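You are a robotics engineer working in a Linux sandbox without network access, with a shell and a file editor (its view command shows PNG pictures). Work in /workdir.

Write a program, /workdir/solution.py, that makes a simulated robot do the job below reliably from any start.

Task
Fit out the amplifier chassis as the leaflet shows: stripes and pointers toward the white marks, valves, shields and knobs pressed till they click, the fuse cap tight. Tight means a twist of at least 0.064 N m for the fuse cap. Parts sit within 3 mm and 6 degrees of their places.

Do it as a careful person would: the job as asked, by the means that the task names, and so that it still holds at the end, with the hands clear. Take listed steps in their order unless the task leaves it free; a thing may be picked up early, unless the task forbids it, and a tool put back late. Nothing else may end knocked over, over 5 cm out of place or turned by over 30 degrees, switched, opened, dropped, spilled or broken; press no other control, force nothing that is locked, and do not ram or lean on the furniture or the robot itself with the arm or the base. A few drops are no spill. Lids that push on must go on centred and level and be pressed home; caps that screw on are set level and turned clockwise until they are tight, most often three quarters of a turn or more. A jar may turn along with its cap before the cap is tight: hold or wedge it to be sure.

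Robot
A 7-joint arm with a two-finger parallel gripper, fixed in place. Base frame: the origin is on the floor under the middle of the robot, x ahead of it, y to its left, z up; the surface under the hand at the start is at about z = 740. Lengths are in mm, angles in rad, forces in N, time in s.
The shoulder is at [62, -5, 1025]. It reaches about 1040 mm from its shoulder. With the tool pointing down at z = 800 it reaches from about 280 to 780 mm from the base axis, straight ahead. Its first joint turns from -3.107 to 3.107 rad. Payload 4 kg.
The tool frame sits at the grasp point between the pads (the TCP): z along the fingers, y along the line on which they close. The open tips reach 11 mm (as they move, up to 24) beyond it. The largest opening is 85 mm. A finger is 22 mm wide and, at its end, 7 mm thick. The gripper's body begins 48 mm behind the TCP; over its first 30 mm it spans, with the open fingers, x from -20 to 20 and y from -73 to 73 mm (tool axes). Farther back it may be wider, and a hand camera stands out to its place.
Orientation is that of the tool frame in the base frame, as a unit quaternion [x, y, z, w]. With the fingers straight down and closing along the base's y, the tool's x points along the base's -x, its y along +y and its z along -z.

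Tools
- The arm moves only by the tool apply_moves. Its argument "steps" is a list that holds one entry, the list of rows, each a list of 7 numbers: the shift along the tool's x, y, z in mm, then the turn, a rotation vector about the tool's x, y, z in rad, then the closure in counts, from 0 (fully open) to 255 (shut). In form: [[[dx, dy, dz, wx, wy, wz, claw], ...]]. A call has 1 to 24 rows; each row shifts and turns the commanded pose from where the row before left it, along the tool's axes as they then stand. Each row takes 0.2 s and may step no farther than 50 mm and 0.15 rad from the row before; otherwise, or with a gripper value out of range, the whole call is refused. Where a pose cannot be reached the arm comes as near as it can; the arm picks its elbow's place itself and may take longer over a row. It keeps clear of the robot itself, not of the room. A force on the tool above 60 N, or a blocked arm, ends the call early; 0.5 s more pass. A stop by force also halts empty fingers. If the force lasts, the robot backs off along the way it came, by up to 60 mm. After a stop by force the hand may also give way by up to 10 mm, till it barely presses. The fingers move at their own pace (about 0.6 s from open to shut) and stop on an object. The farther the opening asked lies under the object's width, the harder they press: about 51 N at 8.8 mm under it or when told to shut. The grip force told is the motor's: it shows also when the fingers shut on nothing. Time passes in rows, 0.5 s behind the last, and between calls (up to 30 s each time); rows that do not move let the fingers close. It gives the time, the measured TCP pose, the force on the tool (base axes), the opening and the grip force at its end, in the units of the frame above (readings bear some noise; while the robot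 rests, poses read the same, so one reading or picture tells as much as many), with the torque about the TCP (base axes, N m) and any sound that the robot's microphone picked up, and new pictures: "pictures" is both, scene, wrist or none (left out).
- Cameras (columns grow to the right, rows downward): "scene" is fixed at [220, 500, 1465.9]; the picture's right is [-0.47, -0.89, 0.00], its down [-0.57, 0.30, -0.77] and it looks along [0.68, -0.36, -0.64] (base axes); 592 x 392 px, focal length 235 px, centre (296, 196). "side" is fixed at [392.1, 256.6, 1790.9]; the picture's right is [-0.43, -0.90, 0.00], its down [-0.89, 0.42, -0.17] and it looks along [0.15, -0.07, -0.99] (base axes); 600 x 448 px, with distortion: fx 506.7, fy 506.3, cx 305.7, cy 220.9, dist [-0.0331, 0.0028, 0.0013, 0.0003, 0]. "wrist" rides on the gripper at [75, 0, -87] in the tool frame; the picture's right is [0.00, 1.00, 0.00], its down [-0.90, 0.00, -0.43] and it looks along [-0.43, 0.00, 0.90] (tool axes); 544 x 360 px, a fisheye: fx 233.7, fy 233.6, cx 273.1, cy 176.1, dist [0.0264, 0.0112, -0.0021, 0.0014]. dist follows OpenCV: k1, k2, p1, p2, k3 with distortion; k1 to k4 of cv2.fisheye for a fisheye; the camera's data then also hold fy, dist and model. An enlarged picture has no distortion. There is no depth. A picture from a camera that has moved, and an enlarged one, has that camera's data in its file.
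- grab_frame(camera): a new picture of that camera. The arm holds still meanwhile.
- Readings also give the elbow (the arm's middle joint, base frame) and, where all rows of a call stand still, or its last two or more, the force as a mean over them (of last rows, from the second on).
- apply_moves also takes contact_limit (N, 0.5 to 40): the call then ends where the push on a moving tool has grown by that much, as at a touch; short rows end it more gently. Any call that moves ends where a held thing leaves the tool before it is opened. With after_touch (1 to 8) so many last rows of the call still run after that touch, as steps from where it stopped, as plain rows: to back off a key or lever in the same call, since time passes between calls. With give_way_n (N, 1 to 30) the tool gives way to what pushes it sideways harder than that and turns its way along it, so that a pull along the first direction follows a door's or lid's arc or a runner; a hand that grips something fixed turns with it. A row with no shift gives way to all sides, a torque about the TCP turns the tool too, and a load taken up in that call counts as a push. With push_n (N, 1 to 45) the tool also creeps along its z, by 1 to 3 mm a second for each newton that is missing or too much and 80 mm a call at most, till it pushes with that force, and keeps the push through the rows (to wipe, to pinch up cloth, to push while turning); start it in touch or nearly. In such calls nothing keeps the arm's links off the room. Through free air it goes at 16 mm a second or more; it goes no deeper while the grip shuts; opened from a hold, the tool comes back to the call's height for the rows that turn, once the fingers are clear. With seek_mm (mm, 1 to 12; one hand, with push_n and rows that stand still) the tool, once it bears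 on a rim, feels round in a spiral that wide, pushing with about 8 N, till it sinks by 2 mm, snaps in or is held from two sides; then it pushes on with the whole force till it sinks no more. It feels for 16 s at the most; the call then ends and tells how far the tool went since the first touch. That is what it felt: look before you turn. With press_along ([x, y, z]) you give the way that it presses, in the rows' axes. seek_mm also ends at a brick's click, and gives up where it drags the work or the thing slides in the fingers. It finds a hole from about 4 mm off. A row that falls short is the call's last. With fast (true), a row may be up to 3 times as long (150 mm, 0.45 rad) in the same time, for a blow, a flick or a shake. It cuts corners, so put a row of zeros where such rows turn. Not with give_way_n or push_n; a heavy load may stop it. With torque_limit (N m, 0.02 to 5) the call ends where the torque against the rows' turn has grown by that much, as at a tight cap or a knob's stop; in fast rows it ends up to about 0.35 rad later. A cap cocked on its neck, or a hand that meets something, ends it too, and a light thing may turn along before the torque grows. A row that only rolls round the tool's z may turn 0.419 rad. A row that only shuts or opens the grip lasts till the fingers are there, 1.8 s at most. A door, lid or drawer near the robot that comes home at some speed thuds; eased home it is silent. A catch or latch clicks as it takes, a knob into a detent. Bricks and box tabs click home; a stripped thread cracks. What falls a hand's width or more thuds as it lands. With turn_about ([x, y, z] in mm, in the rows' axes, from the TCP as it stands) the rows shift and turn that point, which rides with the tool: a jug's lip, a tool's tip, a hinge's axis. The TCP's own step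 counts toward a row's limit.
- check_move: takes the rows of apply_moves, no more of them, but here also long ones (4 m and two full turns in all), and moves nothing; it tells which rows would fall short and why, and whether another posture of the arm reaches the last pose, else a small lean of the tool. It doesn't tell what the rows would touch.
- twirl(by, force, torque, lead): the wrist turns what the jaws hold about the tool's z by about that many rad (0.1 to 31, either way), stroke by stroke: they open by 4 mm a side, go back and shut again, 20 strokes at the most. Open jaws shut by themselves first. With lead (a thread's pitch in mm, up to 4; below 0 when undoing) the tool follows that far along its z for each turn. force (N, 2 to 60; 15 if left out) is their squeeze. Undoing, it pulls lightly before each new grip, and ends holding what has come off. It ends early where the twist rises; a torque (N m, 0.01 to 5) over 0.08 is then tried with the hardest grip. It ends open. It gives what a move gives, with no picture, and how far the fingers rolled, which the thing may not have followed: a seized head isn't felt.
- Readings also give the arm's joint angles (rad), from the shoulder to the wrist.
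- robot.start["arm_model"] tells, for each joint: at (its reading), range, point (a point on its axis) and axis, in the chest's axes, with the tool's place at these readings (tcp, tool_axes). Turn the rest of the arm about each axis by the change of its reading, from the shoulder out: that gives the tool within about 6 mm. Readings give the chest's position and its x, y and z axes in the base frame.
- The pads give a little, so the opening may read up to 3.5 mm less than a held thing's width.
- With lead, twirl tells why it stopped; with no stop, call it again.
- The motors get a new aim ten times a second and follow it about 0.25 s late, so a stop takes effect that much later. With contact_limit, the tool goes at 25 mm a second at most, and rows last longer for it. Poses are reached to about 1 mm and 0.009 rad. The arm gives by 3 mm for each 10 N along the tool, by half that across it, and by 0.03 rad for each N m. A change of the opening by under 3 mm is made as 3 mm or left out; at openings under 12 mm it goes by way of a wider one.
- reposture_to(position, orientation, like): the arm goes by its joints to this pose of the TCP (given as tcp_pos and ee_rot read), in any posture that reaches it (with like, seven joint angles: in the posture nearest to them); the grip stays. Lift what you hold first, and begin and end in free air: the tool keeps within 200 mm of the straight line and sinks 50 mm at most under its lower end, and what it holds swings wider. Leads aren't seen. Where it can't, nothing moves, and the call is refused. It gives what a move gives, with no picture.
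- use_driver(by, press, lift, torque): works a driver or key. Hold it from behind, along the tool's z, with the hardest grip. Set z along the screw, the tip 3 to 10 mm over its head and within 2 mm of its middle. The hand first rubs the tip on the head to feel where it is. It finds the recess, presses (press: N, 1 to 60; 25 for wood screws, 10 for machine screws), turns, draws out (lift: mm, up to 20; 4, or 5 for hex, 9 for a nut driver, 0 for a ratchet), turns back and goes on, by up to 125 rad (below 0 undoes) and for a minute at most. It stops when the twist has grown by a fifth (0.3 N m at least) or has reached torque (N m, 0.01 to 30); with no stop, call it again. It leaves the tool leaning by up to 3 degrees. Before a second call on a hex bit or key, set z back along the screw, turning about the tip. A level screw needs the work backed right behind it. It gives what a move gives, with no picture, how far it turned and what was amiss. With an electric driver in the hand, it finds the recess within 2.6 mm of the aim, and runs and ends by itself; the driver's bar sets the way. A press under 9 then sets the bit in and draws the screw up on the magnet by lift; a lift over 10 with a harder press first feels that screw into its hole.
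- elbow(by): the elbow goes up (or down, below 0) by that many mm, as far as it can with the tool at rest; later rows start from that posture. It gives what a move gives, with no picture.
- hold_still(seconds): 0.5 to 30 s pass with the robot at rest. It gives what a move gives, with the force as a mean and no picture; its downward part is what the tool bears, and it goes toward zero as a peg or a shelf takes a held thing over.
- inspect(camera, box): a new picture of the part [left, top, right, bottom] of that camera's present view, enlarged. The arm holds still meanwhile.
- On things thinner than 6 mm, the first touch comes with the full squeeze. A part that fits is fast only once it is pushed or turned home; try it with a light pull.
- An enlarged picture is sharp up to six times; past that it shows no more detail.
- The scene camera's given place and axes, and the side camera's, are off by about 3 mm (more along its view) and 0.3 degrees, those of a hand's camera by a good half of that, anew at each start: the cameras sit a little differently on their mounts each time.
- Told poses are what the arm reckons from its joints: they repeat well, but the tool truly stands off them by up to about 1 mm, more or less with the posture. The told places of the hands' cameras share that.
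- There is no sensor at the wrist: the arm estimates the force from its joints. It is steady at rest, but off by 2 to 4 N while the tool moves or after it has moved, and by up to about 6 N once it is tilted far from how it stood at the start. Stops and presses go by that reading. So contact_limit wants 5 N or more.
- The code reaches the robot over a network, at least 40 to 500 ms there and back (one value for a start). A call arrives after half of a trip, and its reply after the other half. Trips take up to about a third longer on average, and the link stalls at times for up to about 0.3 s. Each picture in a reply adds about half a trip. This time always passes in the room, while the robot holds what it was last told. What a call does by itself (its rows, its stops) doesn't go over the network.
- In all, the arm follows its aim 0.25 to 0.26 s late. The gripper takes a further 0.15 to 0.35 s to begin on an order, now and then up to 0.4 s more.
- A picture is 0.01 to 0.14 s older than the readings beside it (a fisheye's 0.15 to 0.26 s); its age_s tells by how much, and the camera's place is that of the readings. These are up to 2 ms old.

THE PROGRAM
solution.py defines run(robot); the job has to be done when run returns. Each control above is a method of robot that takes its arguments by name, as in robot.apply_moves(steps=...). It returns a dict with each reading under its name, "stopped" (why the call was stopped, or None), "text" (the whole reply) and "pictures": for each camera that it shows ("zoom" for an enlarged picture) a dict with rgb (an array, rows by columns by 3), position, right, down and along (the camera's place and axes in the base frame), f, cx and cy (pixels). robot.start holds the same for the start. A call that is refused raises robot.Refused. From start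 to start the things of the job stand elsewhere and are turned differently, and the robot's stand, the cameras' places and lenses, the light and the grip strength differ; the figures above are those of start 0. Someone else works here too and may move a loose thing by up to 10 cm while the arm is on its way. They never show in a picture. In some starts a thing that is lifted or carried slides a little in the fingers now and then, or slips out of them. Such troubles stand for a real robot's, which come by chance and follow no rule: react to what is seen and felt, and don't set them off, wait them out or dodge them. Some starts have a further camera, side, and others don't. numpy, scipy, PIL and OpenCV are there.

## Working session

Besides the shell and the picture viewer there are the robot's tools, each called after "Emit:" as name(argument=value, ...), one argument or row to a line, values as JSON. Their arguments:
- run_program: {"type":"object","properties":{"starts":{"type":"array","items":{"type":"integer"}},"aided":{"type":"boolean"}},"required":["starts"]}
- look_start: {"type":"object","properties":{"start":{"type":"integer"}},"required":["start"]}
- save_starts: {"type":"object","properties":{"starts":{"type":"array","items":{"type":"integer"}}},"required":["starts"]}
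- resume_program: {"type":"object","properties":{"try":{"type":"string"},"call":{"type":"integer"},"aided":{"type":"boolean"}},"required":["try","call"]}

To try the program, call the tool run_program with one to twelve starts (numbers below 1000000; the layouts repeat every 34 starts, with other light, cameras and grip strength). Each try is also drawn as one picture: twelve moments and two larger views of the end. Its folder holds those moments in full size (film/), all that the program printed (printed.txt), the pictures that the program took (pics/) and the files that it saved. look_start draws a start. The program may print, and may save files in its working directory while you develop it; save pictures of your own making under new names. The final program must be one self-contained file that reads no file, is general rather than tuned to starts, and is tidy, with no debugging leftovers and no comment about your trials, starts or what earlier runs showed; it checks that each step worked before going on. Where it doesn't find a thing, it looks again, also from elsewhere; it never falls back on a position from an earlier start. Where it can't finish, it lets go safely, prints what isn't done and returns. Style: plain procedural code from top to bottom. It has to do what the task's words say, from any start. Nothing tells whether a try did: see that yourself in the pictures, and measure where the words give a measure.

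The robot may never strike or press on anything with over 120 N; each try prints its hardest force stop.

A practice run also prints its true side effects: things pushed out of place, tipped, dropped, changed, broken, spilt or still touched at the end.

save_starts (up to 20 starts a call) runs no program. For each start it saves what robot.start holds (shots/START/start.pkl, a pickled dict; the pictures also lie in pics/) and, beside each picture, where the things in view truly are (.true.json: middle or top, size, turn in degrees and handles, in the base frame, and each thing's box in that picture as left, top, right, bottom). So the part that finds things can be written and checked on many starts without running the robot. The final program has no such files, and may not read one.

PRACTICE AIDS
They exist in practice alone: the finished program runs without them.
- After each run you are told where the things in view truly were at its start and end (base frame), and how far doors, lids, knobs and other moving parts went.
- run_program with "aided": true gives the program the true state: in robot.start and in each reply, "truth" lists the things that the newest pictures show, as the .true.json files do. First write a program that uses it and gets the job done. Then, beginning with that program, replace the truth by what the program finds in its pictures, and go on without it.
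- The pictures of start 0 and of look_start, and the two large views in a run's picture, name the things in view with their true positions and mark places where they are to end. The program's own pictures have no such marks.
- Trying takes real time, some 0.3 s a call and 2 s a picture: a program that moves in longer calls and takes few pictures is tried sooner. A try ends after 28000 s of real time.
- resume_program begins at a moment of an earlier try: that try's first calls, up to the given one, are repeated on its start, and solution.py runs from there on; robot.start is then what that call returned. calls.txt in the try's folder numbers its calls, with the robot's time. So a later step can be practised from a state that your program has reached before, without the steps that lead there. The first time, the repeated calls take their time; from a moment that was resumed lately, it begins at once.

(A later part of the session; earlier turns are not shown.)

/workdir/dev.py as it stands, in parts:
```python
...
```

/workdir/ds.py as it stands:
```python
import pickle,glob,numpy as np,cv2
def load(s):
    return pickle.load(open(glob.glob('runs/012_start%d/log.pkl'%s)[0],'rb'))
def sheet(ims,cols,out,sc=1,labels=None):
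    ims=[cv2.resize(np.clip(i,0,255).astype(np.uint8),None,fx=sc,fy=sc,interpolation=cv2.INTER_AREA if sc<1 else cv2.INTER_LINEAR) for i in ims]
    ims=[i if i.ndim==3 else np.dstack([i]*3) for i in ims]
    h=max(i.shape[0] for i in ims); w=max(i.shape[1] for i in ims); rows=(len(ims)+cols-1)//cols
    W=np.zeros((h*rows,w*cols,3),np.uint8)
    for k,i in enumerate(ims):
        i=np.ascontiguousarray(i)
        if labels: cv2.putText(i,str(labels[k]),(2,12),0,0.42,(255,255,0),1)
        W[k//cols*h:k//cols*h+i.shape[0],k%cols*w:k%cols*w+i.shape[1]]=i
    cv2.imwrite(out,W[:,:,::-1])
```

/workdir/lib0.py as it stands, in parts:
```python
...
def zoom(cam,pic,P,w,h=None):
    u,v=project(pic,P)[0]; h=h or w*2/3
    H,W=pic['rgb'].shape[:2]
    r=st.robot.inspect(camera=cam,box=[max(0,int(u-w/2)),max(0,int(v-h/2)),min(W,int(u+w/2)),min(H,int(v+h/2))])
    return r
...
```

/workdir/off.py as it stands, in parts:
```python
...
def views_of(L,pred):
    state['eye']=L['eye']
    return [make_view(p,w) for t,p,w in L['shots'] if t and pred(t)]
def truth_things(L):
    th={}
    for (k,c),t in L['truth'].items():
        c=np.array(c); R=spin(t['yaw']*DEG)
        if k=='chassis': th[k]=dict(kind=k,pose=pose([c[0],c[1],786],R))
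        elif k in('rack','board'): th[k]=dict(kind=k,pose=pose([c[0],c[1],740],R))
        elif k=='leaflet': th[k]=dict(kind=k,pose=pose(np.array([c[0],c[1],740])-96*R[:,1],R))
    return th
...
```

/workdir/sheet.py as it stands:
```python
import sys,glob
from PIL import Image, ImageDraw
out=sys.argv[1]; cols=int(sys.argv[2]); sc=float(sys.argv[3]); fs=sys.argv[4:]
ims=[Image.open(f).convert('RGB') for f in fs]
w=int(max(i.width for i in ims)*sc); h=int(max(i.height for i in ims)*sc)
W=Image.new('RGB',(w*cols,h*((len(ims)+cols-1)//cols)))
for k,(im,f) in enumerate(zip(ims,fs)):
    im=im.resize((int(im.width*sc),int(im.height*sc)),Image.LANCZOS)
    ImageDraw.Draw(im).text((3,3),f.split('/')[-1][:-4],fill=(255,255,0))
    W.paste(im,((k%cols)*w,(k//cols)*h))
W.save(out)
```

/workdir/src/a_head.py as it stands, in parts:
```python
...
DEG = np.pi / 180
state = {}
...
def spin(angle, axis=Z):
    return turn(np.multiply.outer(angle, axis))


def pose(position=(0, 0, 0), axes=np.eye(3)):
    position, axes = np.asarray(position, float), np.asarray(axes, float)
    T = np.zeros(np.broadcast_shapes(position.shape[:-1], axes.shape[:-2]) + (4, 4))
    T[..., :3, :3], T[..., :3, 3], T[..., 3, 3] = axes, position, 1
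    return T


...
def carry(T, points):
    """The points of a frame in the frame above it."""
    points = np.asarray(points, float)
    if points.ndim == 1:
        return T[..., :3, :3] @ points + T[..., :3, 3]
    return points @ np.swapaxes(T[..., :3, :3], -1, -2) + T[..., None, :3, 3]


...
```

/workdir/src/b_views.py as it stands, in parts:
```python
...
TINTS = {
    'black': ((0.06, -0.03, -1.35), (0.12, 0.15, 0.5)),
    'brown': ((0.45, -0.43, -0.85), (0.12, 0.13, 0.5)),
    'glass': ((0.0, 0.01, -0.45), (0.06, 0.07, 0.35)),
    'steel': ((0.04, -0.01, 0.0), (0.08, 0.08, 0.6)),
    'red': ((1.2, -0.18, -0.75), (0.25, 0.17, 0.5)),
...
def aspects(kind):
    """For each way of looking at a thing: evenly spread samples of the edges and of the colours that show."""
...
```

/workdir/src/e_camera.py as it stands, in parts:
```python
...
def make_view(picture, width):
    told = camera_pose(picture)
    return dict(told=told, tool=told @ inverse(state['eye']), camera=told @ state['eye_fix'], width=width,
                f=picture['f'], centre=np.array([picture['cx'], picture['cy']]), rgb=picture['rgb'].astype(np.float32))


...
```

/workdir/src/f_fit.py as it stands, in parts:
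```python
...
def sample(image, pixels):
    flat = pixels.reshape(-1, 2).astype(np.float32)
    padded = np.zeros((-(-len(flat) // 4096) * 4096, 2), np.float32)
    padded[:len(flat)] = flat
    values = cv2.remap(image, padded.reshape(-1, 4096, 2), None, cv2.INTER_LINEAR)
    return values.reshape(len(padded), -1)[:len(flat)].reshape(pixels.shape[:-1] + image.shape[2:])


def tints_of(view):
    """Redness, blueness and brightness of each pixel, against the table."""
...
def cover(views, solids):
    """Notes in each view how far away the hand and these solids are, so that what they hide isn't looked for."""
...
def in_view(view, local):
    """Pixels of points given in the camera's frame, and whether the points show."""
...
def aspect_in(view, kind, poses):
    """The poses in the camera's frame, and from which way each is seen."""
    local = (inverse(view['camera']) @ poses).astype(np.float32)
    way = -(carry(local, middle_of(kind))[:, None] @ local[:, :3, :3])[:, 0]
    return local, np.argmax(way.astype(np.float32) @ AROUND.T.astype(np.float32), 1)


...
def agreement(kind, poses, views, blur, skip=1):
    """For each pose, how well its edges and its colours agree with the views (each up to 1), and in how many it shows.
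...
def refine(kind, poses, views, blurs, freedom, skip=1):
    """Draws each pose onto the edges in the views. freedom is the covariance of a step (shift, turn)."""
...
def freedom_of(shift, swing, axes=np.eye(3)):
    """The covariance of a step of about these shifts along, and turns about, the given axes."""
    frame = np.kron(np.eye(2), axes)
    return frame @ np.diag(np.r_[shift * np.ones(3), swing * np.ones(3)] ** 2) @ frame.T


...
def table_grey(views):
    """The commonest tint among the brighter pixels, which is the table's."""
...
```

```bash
            merit[hand_room(options, min(state['hold width'] + 8, 85), scene_solids()) < 1] = -np.inf
            if np.isfinite(merit.max()):
                try:
                    go_near(options[np.argmax(merit)], Z, 30)
                    break
                except Trouble:
                    pass
    if state['held'] is not None:
        move(shifted(state['tool'], -250 * Z), step=5, contact_limit=7)
        let_go(state['tool'] @ state['grip'])
        lose(part, centre_of(part))
    withdraw(Z, 0)


def begin(robot):
    seats = [dict(kind=kind, at=at, part=None, done=False) for kind, places in (
        ('rectifier', BIG_SOCKETS[2:]), ('power', BIG_SOCKETS[:2]), ('preamp', SMALL_SOCKETS), ('shield', SMALL_SOCKETS),
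        ('fuse', [HOLDER]), ('cap', [HOLDER]), ('knob', SHAFTS)) for at in places]
    parts = [dict(kind=seat['kind'], pose=None, seat=None, mishaps=0, moves=0) for seat in seats]
    fixtures = {name: dict(kind=name, pose=None) for name in FIXTURES}
    state.clear()
    state.update(fixtures, robot=robot, seats=seats, parts=parts, things=list(fixtures.values()) + parts, cloths=[], held=None,
                 opening=85, heard='', table=740.0, headroom=290, lens=robot.start['pictures']['wrist'], eye_fix=np.eye(4),
                 aspects={}, grasps={}, dice=np.random.default_rng(0))
    state['hold width'] = 0
    take_in(robot.start)
    state['shoulder'] = np.array(robot.start['chest position']) + robot.start['arm_model']['point'][0][0] * X
    state['eye'] = inverse(state['tool']) @ camera_pose(state['lens'])


def work():
    for kinds in (('rectifier', 'power'), ('preamp',), ('shield',), ('fuse',), ('cap',), ('knob',)):
        for _ in range(30):
            seats = [seat for seat in state['seats'] if seat['kind'] in kinds and not seat['done']
                     and all(other['done'] for other in state['seats'] if other['at'] == seat['at'] and other['kind'] == UNDER.get(seat['kind']))]
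            checkpoint()
            try:
                if not seats or advance(seats) is False:
                    break
            except Trouble as trouble:
                print('Trying again: %s.' % trouble)
                state['busy with']['mishaps'] += 1
                free_the_hand()


UNDER = {'shield': 'preamp', 'cap': 'fuse'}


def run(robot):
    begin(robot)
    try:
        if not restore():
            survey()
        work()
    except (Trouble, robot.Refused) as trouble:
        print('Stopping: %s.' % trouble)
    free_the_hand()
    for seat in state['seats']:
        if not seat['done']:
            print('Not done: the %s at %s on the chassis.' % (seat['kind'], seat['at']))
E
cat > dev.py <<'E'

import pickle,time,os
np.set_printoptions(precision=2,suppress=True,linewidth=200)
KINDS={'amplifier chassis':'chassis','power valve':'power','rectifier valve':'rectifier','preamp valve':'preamp','valve shield':'shield','pointer knob':'knob','fuse cap':'cap','cartridge fuse':'fuse','shield board':'board','valve rack':'rack','amplifier leaflet':'leaflet'}
LOG=[]; CALLS=[0]; T0=time.time(); _print=print
def print(*a):
    LOG.append(' '.join(map(str,a)))
    with open('log.txt','a') as f: f.write(LOG[-1]+'\n')
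    if not LOG[-1].startswith(('#','Trying')): _print(*a)
def fmt(a):
    if isinstance(a,np.ndarray) and a.shape==(4,4): return '<%.1f %.1f %.1f z(%.2f %.2f %.2f) yaw%.1f>'%(*a[:3,3],*a[:3,2],np.arctan2(a[1,0],a[0,0])/DEG)
    if isinstance(a,(float,np.floating)): return '%.2f'%a
    return str(a)[:90]
def note(tag,*a):
    n=len(LOG)
    if a and isinstance(a[-1],list) and a[-1] and isinstance(a[-1][0],dict):
        V=a[-1]; a=a[:-1]; kind='chassis' if tag=='chassis' else a[0]; T=a[-1]; ims=[]
        for v in V:
            im=v['rgb']; im=np.ascontiguousarray((255*np.clip(im/np.percentile(im,99.5),0,1)**.8).astype(np.uint8))
            local,asp=aspect_in(v,kind,T[None]); px,sh=in_view(v,carry(local[0],aspects(kind)[0][asp[0]][:,:3]))
            for p,s in zip(px,sh):
                if abs(p).max()<5000: cv2.circle(im,tuple(int(round(x*8)) for x in p),11,(0,255,255) if s else (255,0,255),-1,cv2.LINE_AA,3)
            ims.append(cv2.resize(im,(400,400),interpolation=cv2.INTER_AREA))
        cv2.imwrite('n%03d.jpg'%n,np.hstack(ims)[:,:,::-1])
        pickle.dump(dict(tag=tag,kind=kind,pose=T,grey=state['grey'],views=[{k:(x.astype(np.uint8) if k=='rgb' else x.astype(np.float16) if k=='depth' else x) for k,x in v.items() if k not in('lines','tints','busy')} for v in V]),open('n%03d.pkl'%n,'wb'))
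    print('#%d c%d t%.0f r%.0f'%(n,CALLS[0],state['reply']['time_s'],time.time()-T0),tag,*map(fmt,a))
def slim():
    for p in state['parts']:
        for v in p.get('views',[]):
            for k in('lines','tints','busy'): v.pop(k,None)
            v['rgb']=v['rgb'].astype(np.uint8).astype(np.float32)
def checkpoint():
    keep={k:v for k,v in state.items() if k not in('robot','aspects','grasps','reply')}
    saved=[(p,p.pop('views')) for p in state['parts'] if 'views' in p]
    pickle.dump(keep,open('cp%03d.pkl'%CALLS[0],'wb'))
    for p,v in saved: p['views']=v
    note('checkpoint')
def restore():
    robot=state['robot']
    class W:
        Refused=robot.Refused; start=robot.start
        def __getattr__(s,n):
            def f(**k):
                if n!='check_move': CALLS[0]+=1
                try: r=getattr(robot,n)(**k)
                except robot.Refused as e: note('REFUSED',n,str(e)[:90]); raise
                if r.get('stopped') and not any(w in r['stopped'] for w in('as much as was asked','it sank','twist')): note('STOP',n,r['stopped'])
                if r.get('heard') and r['heard']!='snap': note('HEARD',r['heard'])
                return r
            return f
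    state['robot']=W()
    if RESUME and robot.start['time_s']>0:
        keep=pickle.load(open(RESUME,'rb')); keep.pop('tool'); state.update(keep); CALLS[0]=int(RESUME[-7:-4])
        for p in state['parts']: p['views']=[]
        return True
    return False
RESUME=None
E
cat > mk.sh <<'E'
cat src/*.py dev.py > solution.py
[ -n "$1" ] && echo "RESUME='$1'" >> solution.py
[ -n "$2" ] && cat $2 >> solution.py
python3 -m py_compile solution.py
E
sh mk.sh; grep -n "0.45" src/f_fit.py
```

```text
194:        if agreement('chassis', own, [view], 0.5)[0][0] > 0.45:
```

Emit:
run_program(
  starts=[17],
)

```text
start 17: the program ran to its end; ended at 59 s after 21 calls; force stops 0; side effects: none; picture: runs/016_start17/film.png
truly, at the start (base frame, mm): amplifier chassis middle [588.0, 98.0, 789.0], turned -96.0 degrees; power valve middle [610.0, 342.0, 793.0], turned -90.0 degrees; power valve middle [678.0, 408.0, 793.0], turned -90.0 degrees; rectifier valve middle [678.0, 342.0, 800.0], turned -90.0 degrees; preamp valve middle [610.0, 408.0, 783.0], turned -90.0 degrees; valve shield middle [500.0, -361.0, 754.0], turned -123.0 degrees; preamp valve middle [542.0, 408.0, 783.0], turned -90.0 degrees; valve shield middle [695.0, -218.0, 780.0], turned -90.0 degrees; preamp valve middle [542.0, 342.0, 783.0], turned -90.0 degrees; valve shield middle [539.0, -324.0, 754.0], turned -144.0 degrees; pointer knob middle [654.0, -159.0, 758.0], turned -21.0 degrees; pointer knob middle [605.0, -150.0, 758.0], turned -105.0 degrees; fuse cap middle [561.0, -171.0, 757.0], turned 12.0 degrees; shield board middle [610.0, -185.0, 749.0], turned -90.0 degrees
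truly, at the end (base frame, mm): amplifier chassis middle [588.0, 98.0, 789.0], turned -96.0 degrees; cartridge fuse middle [530.0, -152.0, 764.0], turned -90.0 degrees; power valve middle [610.0, 342.0, 793.0], turned -90.0 degrees; power valve middle [678.0, 408.0, 793.0], turned -90.0 degrees; rectifier valve middle [678.0, 342.0, 800.0], turned -90.0 degrees; preamp valve middle [610.0, 408.0, 783.0], turned -90.0 degrees; valve shield middle [500.0, -361.0, 754.0], turned -123.0 degrees; preamp valve middle [542.0, 408.0, 783.0], turned -90.0 degrees; valve shield middle [695.0, -218.0, 780.0], turned -90.0 degrees; preamp valve middle [542.0, 342.0, 783.0], turned -90.0 degrees; valve shield middle [539.0, -324.0, 754.0], turned -144.0 degrees; pointer knob middle [654.0, -159.0, 758.0], turned -21.0 degrees; pointer knob middle [605.0, -150.0, 758.0], turned -105.0 degrees; fuse cap middle [561.0, -171.0, 757.0], turned 12.0 degrees
Stopping: the chassis, rack, board and leaflet were not all found.
Not done: the rectifier at (61, 42) on the chassis.
Not done: the power at (-63, 42) on the chassis.
Not done: the power at (-2, 42) on the chassis.
Not done: the preamp at (-136, -35) on the chassis.
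Not done: the preamp at (-80, -35) on the chassis.
Not done: the preamp at (-24, -35) on the chassis.
Not done: the shield at (-136, -35) on the chassis.
Not done: the shield at (-80, -35) on the chassis.
Not done: the shield at (-24, -35) on the chassis.
Not done: the fuse at (143, -35) on the chassis.
Not done: the cap at (143, -35) on the chassis.
Not done: the knob at (36, -35) on the chassis.
Not done: the knob at (90, -35) on the chassis.
```

```bash
cd /workdir; cat runs/016_start17/log.txt | grep -v "Not done"; ls runs/016_start17 runs/016_start17/pics | head -40; head -8 runs/016_start17/calls.txt | cut -c1-200; python3 sheet.py tmp/s.png 5 .5 runs/016_start17/pics/*zoom*.png
```

```text
#0 c9 t21 r23 fixture chassis 0.48 <590.2 98.4 786.5 z(0.00 0.00 1.00) yaw-96.3>
#1 c9 t21 r25 fixture leaflet 0.09 <757.4 225.9 742.8 z(0.00 0.00 1.00) yaw-90.5>
#2 c20 t47 r52 fixture chassis 0.53 <590.6 98.7 785.1 z(0.00 0.00 1.00) yaw-96.1>
#3 c20 t47 r57 fixture leaflet 0.10 <757.8 226.4 742.2 z(0.00 0.00 1.00) yaw-90.5>
Stopping: the chassis, rack, board and leaflet were not all found.
runs/016_start17:
calls.txt
film
film.png
log.txt
pics
printed.txt
solution.py

runs/016_start17/pics:
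000_scene.json
000_scene.png
000_side.json
000_side.png
000_wrist.json
000_wrist.png
004_zoom.json
004_zoom.png
007_zoom.json
007_zoom.png
009_zoom.json
009_zoom.png
012_zoom.json
012_zoom.png
015_zoom.json
015_zoom.png
017_zoom.json
017_zoom.png
020_zoom.json
020_zoom.png
024_zoom.json
024_zoom.png
026_zoom.json
026_zoom.png
1 2.2 s apply_moves
2 5.6 s reposture_to
3 5.9 s inspect
4 13.5 s reposture_to
5 13.8 s inspect
6 17.5 s reposture_to
7 17.9 s inspect
8 20.6 s reposture_to
```

View /workdir/tmp/s.png

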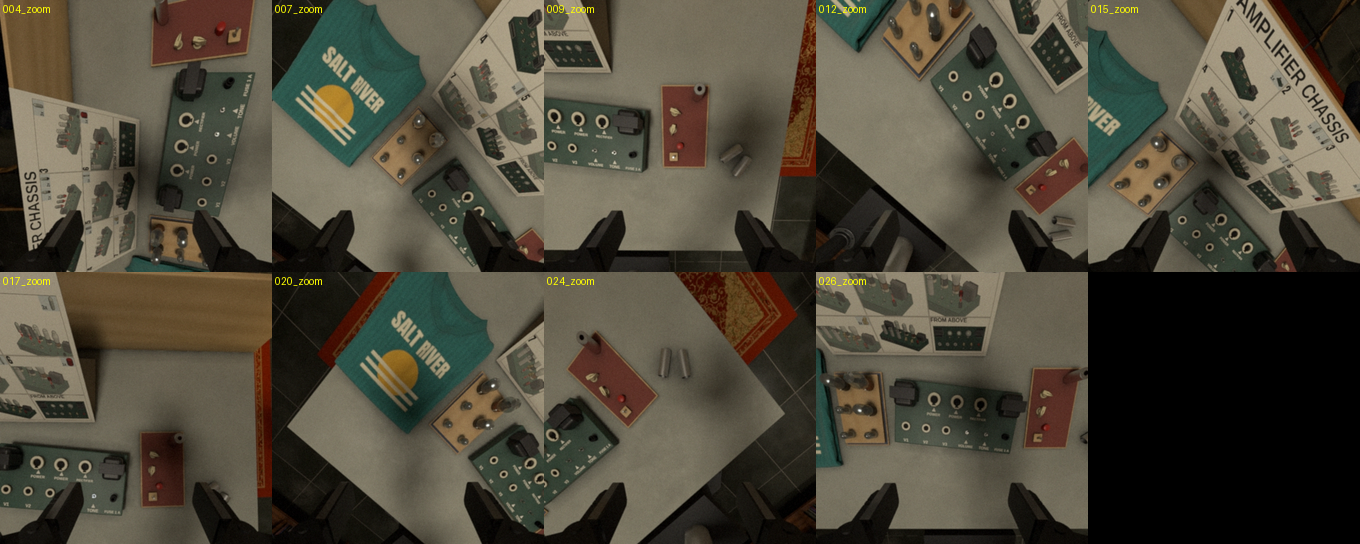

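```bash
cd /workdir; cat >> off.py <<'E'
from PIL import Image
def note(*a): pass
def run_views(d,lo=0,hi=99):
    V=[]; w=json.load(open(d+'/pics/000_wrist.json'))
    state['eye']=pose([75,0,-87],np.array([[0,1,0],[-.9,0,-.43],[-.43,0,.9]]).T/np.array([1,.9974,.9974]))
    for f in sorted(glob.glob(d+'/pics/*zoom.json'))[lo:hi]:
        p=json.load(open(f)); p['rgb']=np.array(Image.open(f[:-4]+'png').convert('RGB')); V.append(make_view(p,85))
    return V
def noted(d,n):
    r=pickle.load(open(glob.glob('/workdir/runs/%s/n%03d.pkl'%(d,n))[0],'rb')); state['grey']=r['grey']
    for v in r['views']: v['rgb']=v['rgb'].astype(np.float32); v['depth']=v['depth'].astype(np.float32)
    return r
E
cat > t10.py <<'E'
exec(open('/workdir/off.py').read())
sets=[(run_views('runs/016_start17',0,4),pose([757.4,225.9,740],spin(-90.5*DEG)))]
for s in range(68,80):
    L=load(s); sets.append((views_of(L,lambda t:t[0] in('wide','extra')),truth_things(L)['leaflet']['pose']))
for V,T in sets:
    state['grey']=table_grey(V); cover(V,[]); P=refine('leaflet',T[None],V,[4,3,2,1.5,1.5],freedom_of((5,5,1),(0,0,.03)))
    got={}
    for v in V:
        local,a=aspect_in(v,'leaflet',P); sp=aspects('leaflet')[1][a]; px,sh=in_view(v,carry(local,sp[...,:3]).astype(np.float32)); t=sample(tints_of(v),px)
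        for k in np.unique(sp[...,3]): got.setdefault(int(k),[]).append(t[sh&(sp[...,3]==k)])
    print(np.array(agreement('leaflet',P,V,1.5)).T[0],[(list(TINTS)[k][:4],np.median(np.vstack(g),0),np.vstack(g).std(0)) for k,g in got.items()])
E
export OMP_NUM_THREADS=1 OPENBLAS_NUM_THREADS=1; python3 t10.py 2>&1 | sed 's/array//g; s/, dtype=float32//g'
```

```text
[0.09 0.85 2.01] [('dark', ([-0.18, -0.06, -1.08]), ([0.06, 0.04, 0.24])), ('pape', ([0.03, 0.  , 0.24]), ([0.01, 0.01, 0.21]))]
[0.1  0.81 1.36] [('dark', ([-0.14, -0.1 , -1.23]), ([0.06, 0.04, 0.11])), ('pape', ([ 0.04, -0.01,  0.03]), ([0.  , 0.01, 0.11]))]
[0.1  0.87 1.46] [('dark', ([-0.15, -0.08, -1.1 ]), ([0.04, 0.02, 0.12])), ('pape', ([ 0.03, -0.02,  0.08]), ([0.01, 0.01, 0.14]))]
[0.1  0.81 0.91] [('dark', ([-0.17, -0.08, -1.16]), ([0.06, 0.02, 0.06])), ('pape', ([ 0.04, -0.01,  0.1 ]), ([0.01, 0.01, 0.15]))]
[0.1  0.76 1.23] [('dark', ([-0.12, -0.08, -1.09]), ([0.08, 0.02, 0.38])), ('pape', ([ 0.04, -0.01,  0.11]), ([0.02, 0.02, 0.3 ]))]
[0.11 0.8  0.88] [('dark', ([-0.16, -0.06, -1.25]), ([0.04, 0.02, 0.08])), ('pape', ([ 0.03, -0.01,  0.08]), ([0.01, 0.01, 0.19]))]
[0.1  0.83 1.05] [('dark', ([-0.16, -0.06, -1.08]), ([0.05, 0.03, 0.09])), ('pape', ([ 0.03, -0.02,  0.04]), ([0.01, 0.01, 0.2 ]))]
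[0.1  0.86 1.4 ] [('dark', ([-0.17, -0.06, -1.07]), ([0.05, 0.02, 0.08])), ('pape', ([ 0.03, -0.  ,  0.22]), ([0.01, 0.01, 0.18]))]
[0.1  0.83 1.1 ] [('dark', ([-0.17, -0.08, -1.13]), ([0.05, 0.02, 0.13])), ('pape', ([ 0.04, -0.  ,  0.05]), ([0.  , 0.02, 0.18]))]
[0.11 0.83 1.17] [('dark', ([-0.16, -0.07, -1.23]), ([0.04, 0.02, 0.14])), ('pape', ([ 0.04, -0.01,  0.02]), ([0.01, 0.01, 0.18]))]
[0.1  0.84 0.96] [('dark', ([-0.15, -0.07, -1.18]), ([0.03, 0.01, 0.1 ])), ('pape', ([ 0.04, -0.02,  0.06]), ([0.01, 0.  , 0.15]))]
[0.11 0.86 1.04] [('dark', ([-0.16, -0.05, -0.98]), ([0.04, 0.02, 0.1 ])), ('pape', ([ 0.03, -0.02, -0.02]), ([0.01, 0.02, 0.19]))]
[0.1  0.84 1.43] [('dark', ([-0.17, -0.06, -1.16]), ([0.12, 0.01, 0.13])), ('pape', ([ 0.03, -0.01,  0.03]), ([0.01, 0.01, 0.2 ]))]
```

```bash
cd /workdir && wc -l src/*.py dev.py && cat mk.sh
```

```text
   79 src/a_head.py
  114 src/b_shapes.py
  167 src/b_views.py
  115 src/c_arm.py
  164 src/d_moves.py
   71 src/e_camera.py
  222 src/f_fit.py
  370 src/g_find.py
  224 src/h_plan.py
  347 src/i_work.py
   57 dev.py
 1930 total
cat src/*.py dev.py > solution.py
[ -n "$1" ] && echo "RESUME='$1'" >> solution.py
[ -n "$2" ] && cat $2 >> solution.py
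python3 -m py_compile solution.py
```

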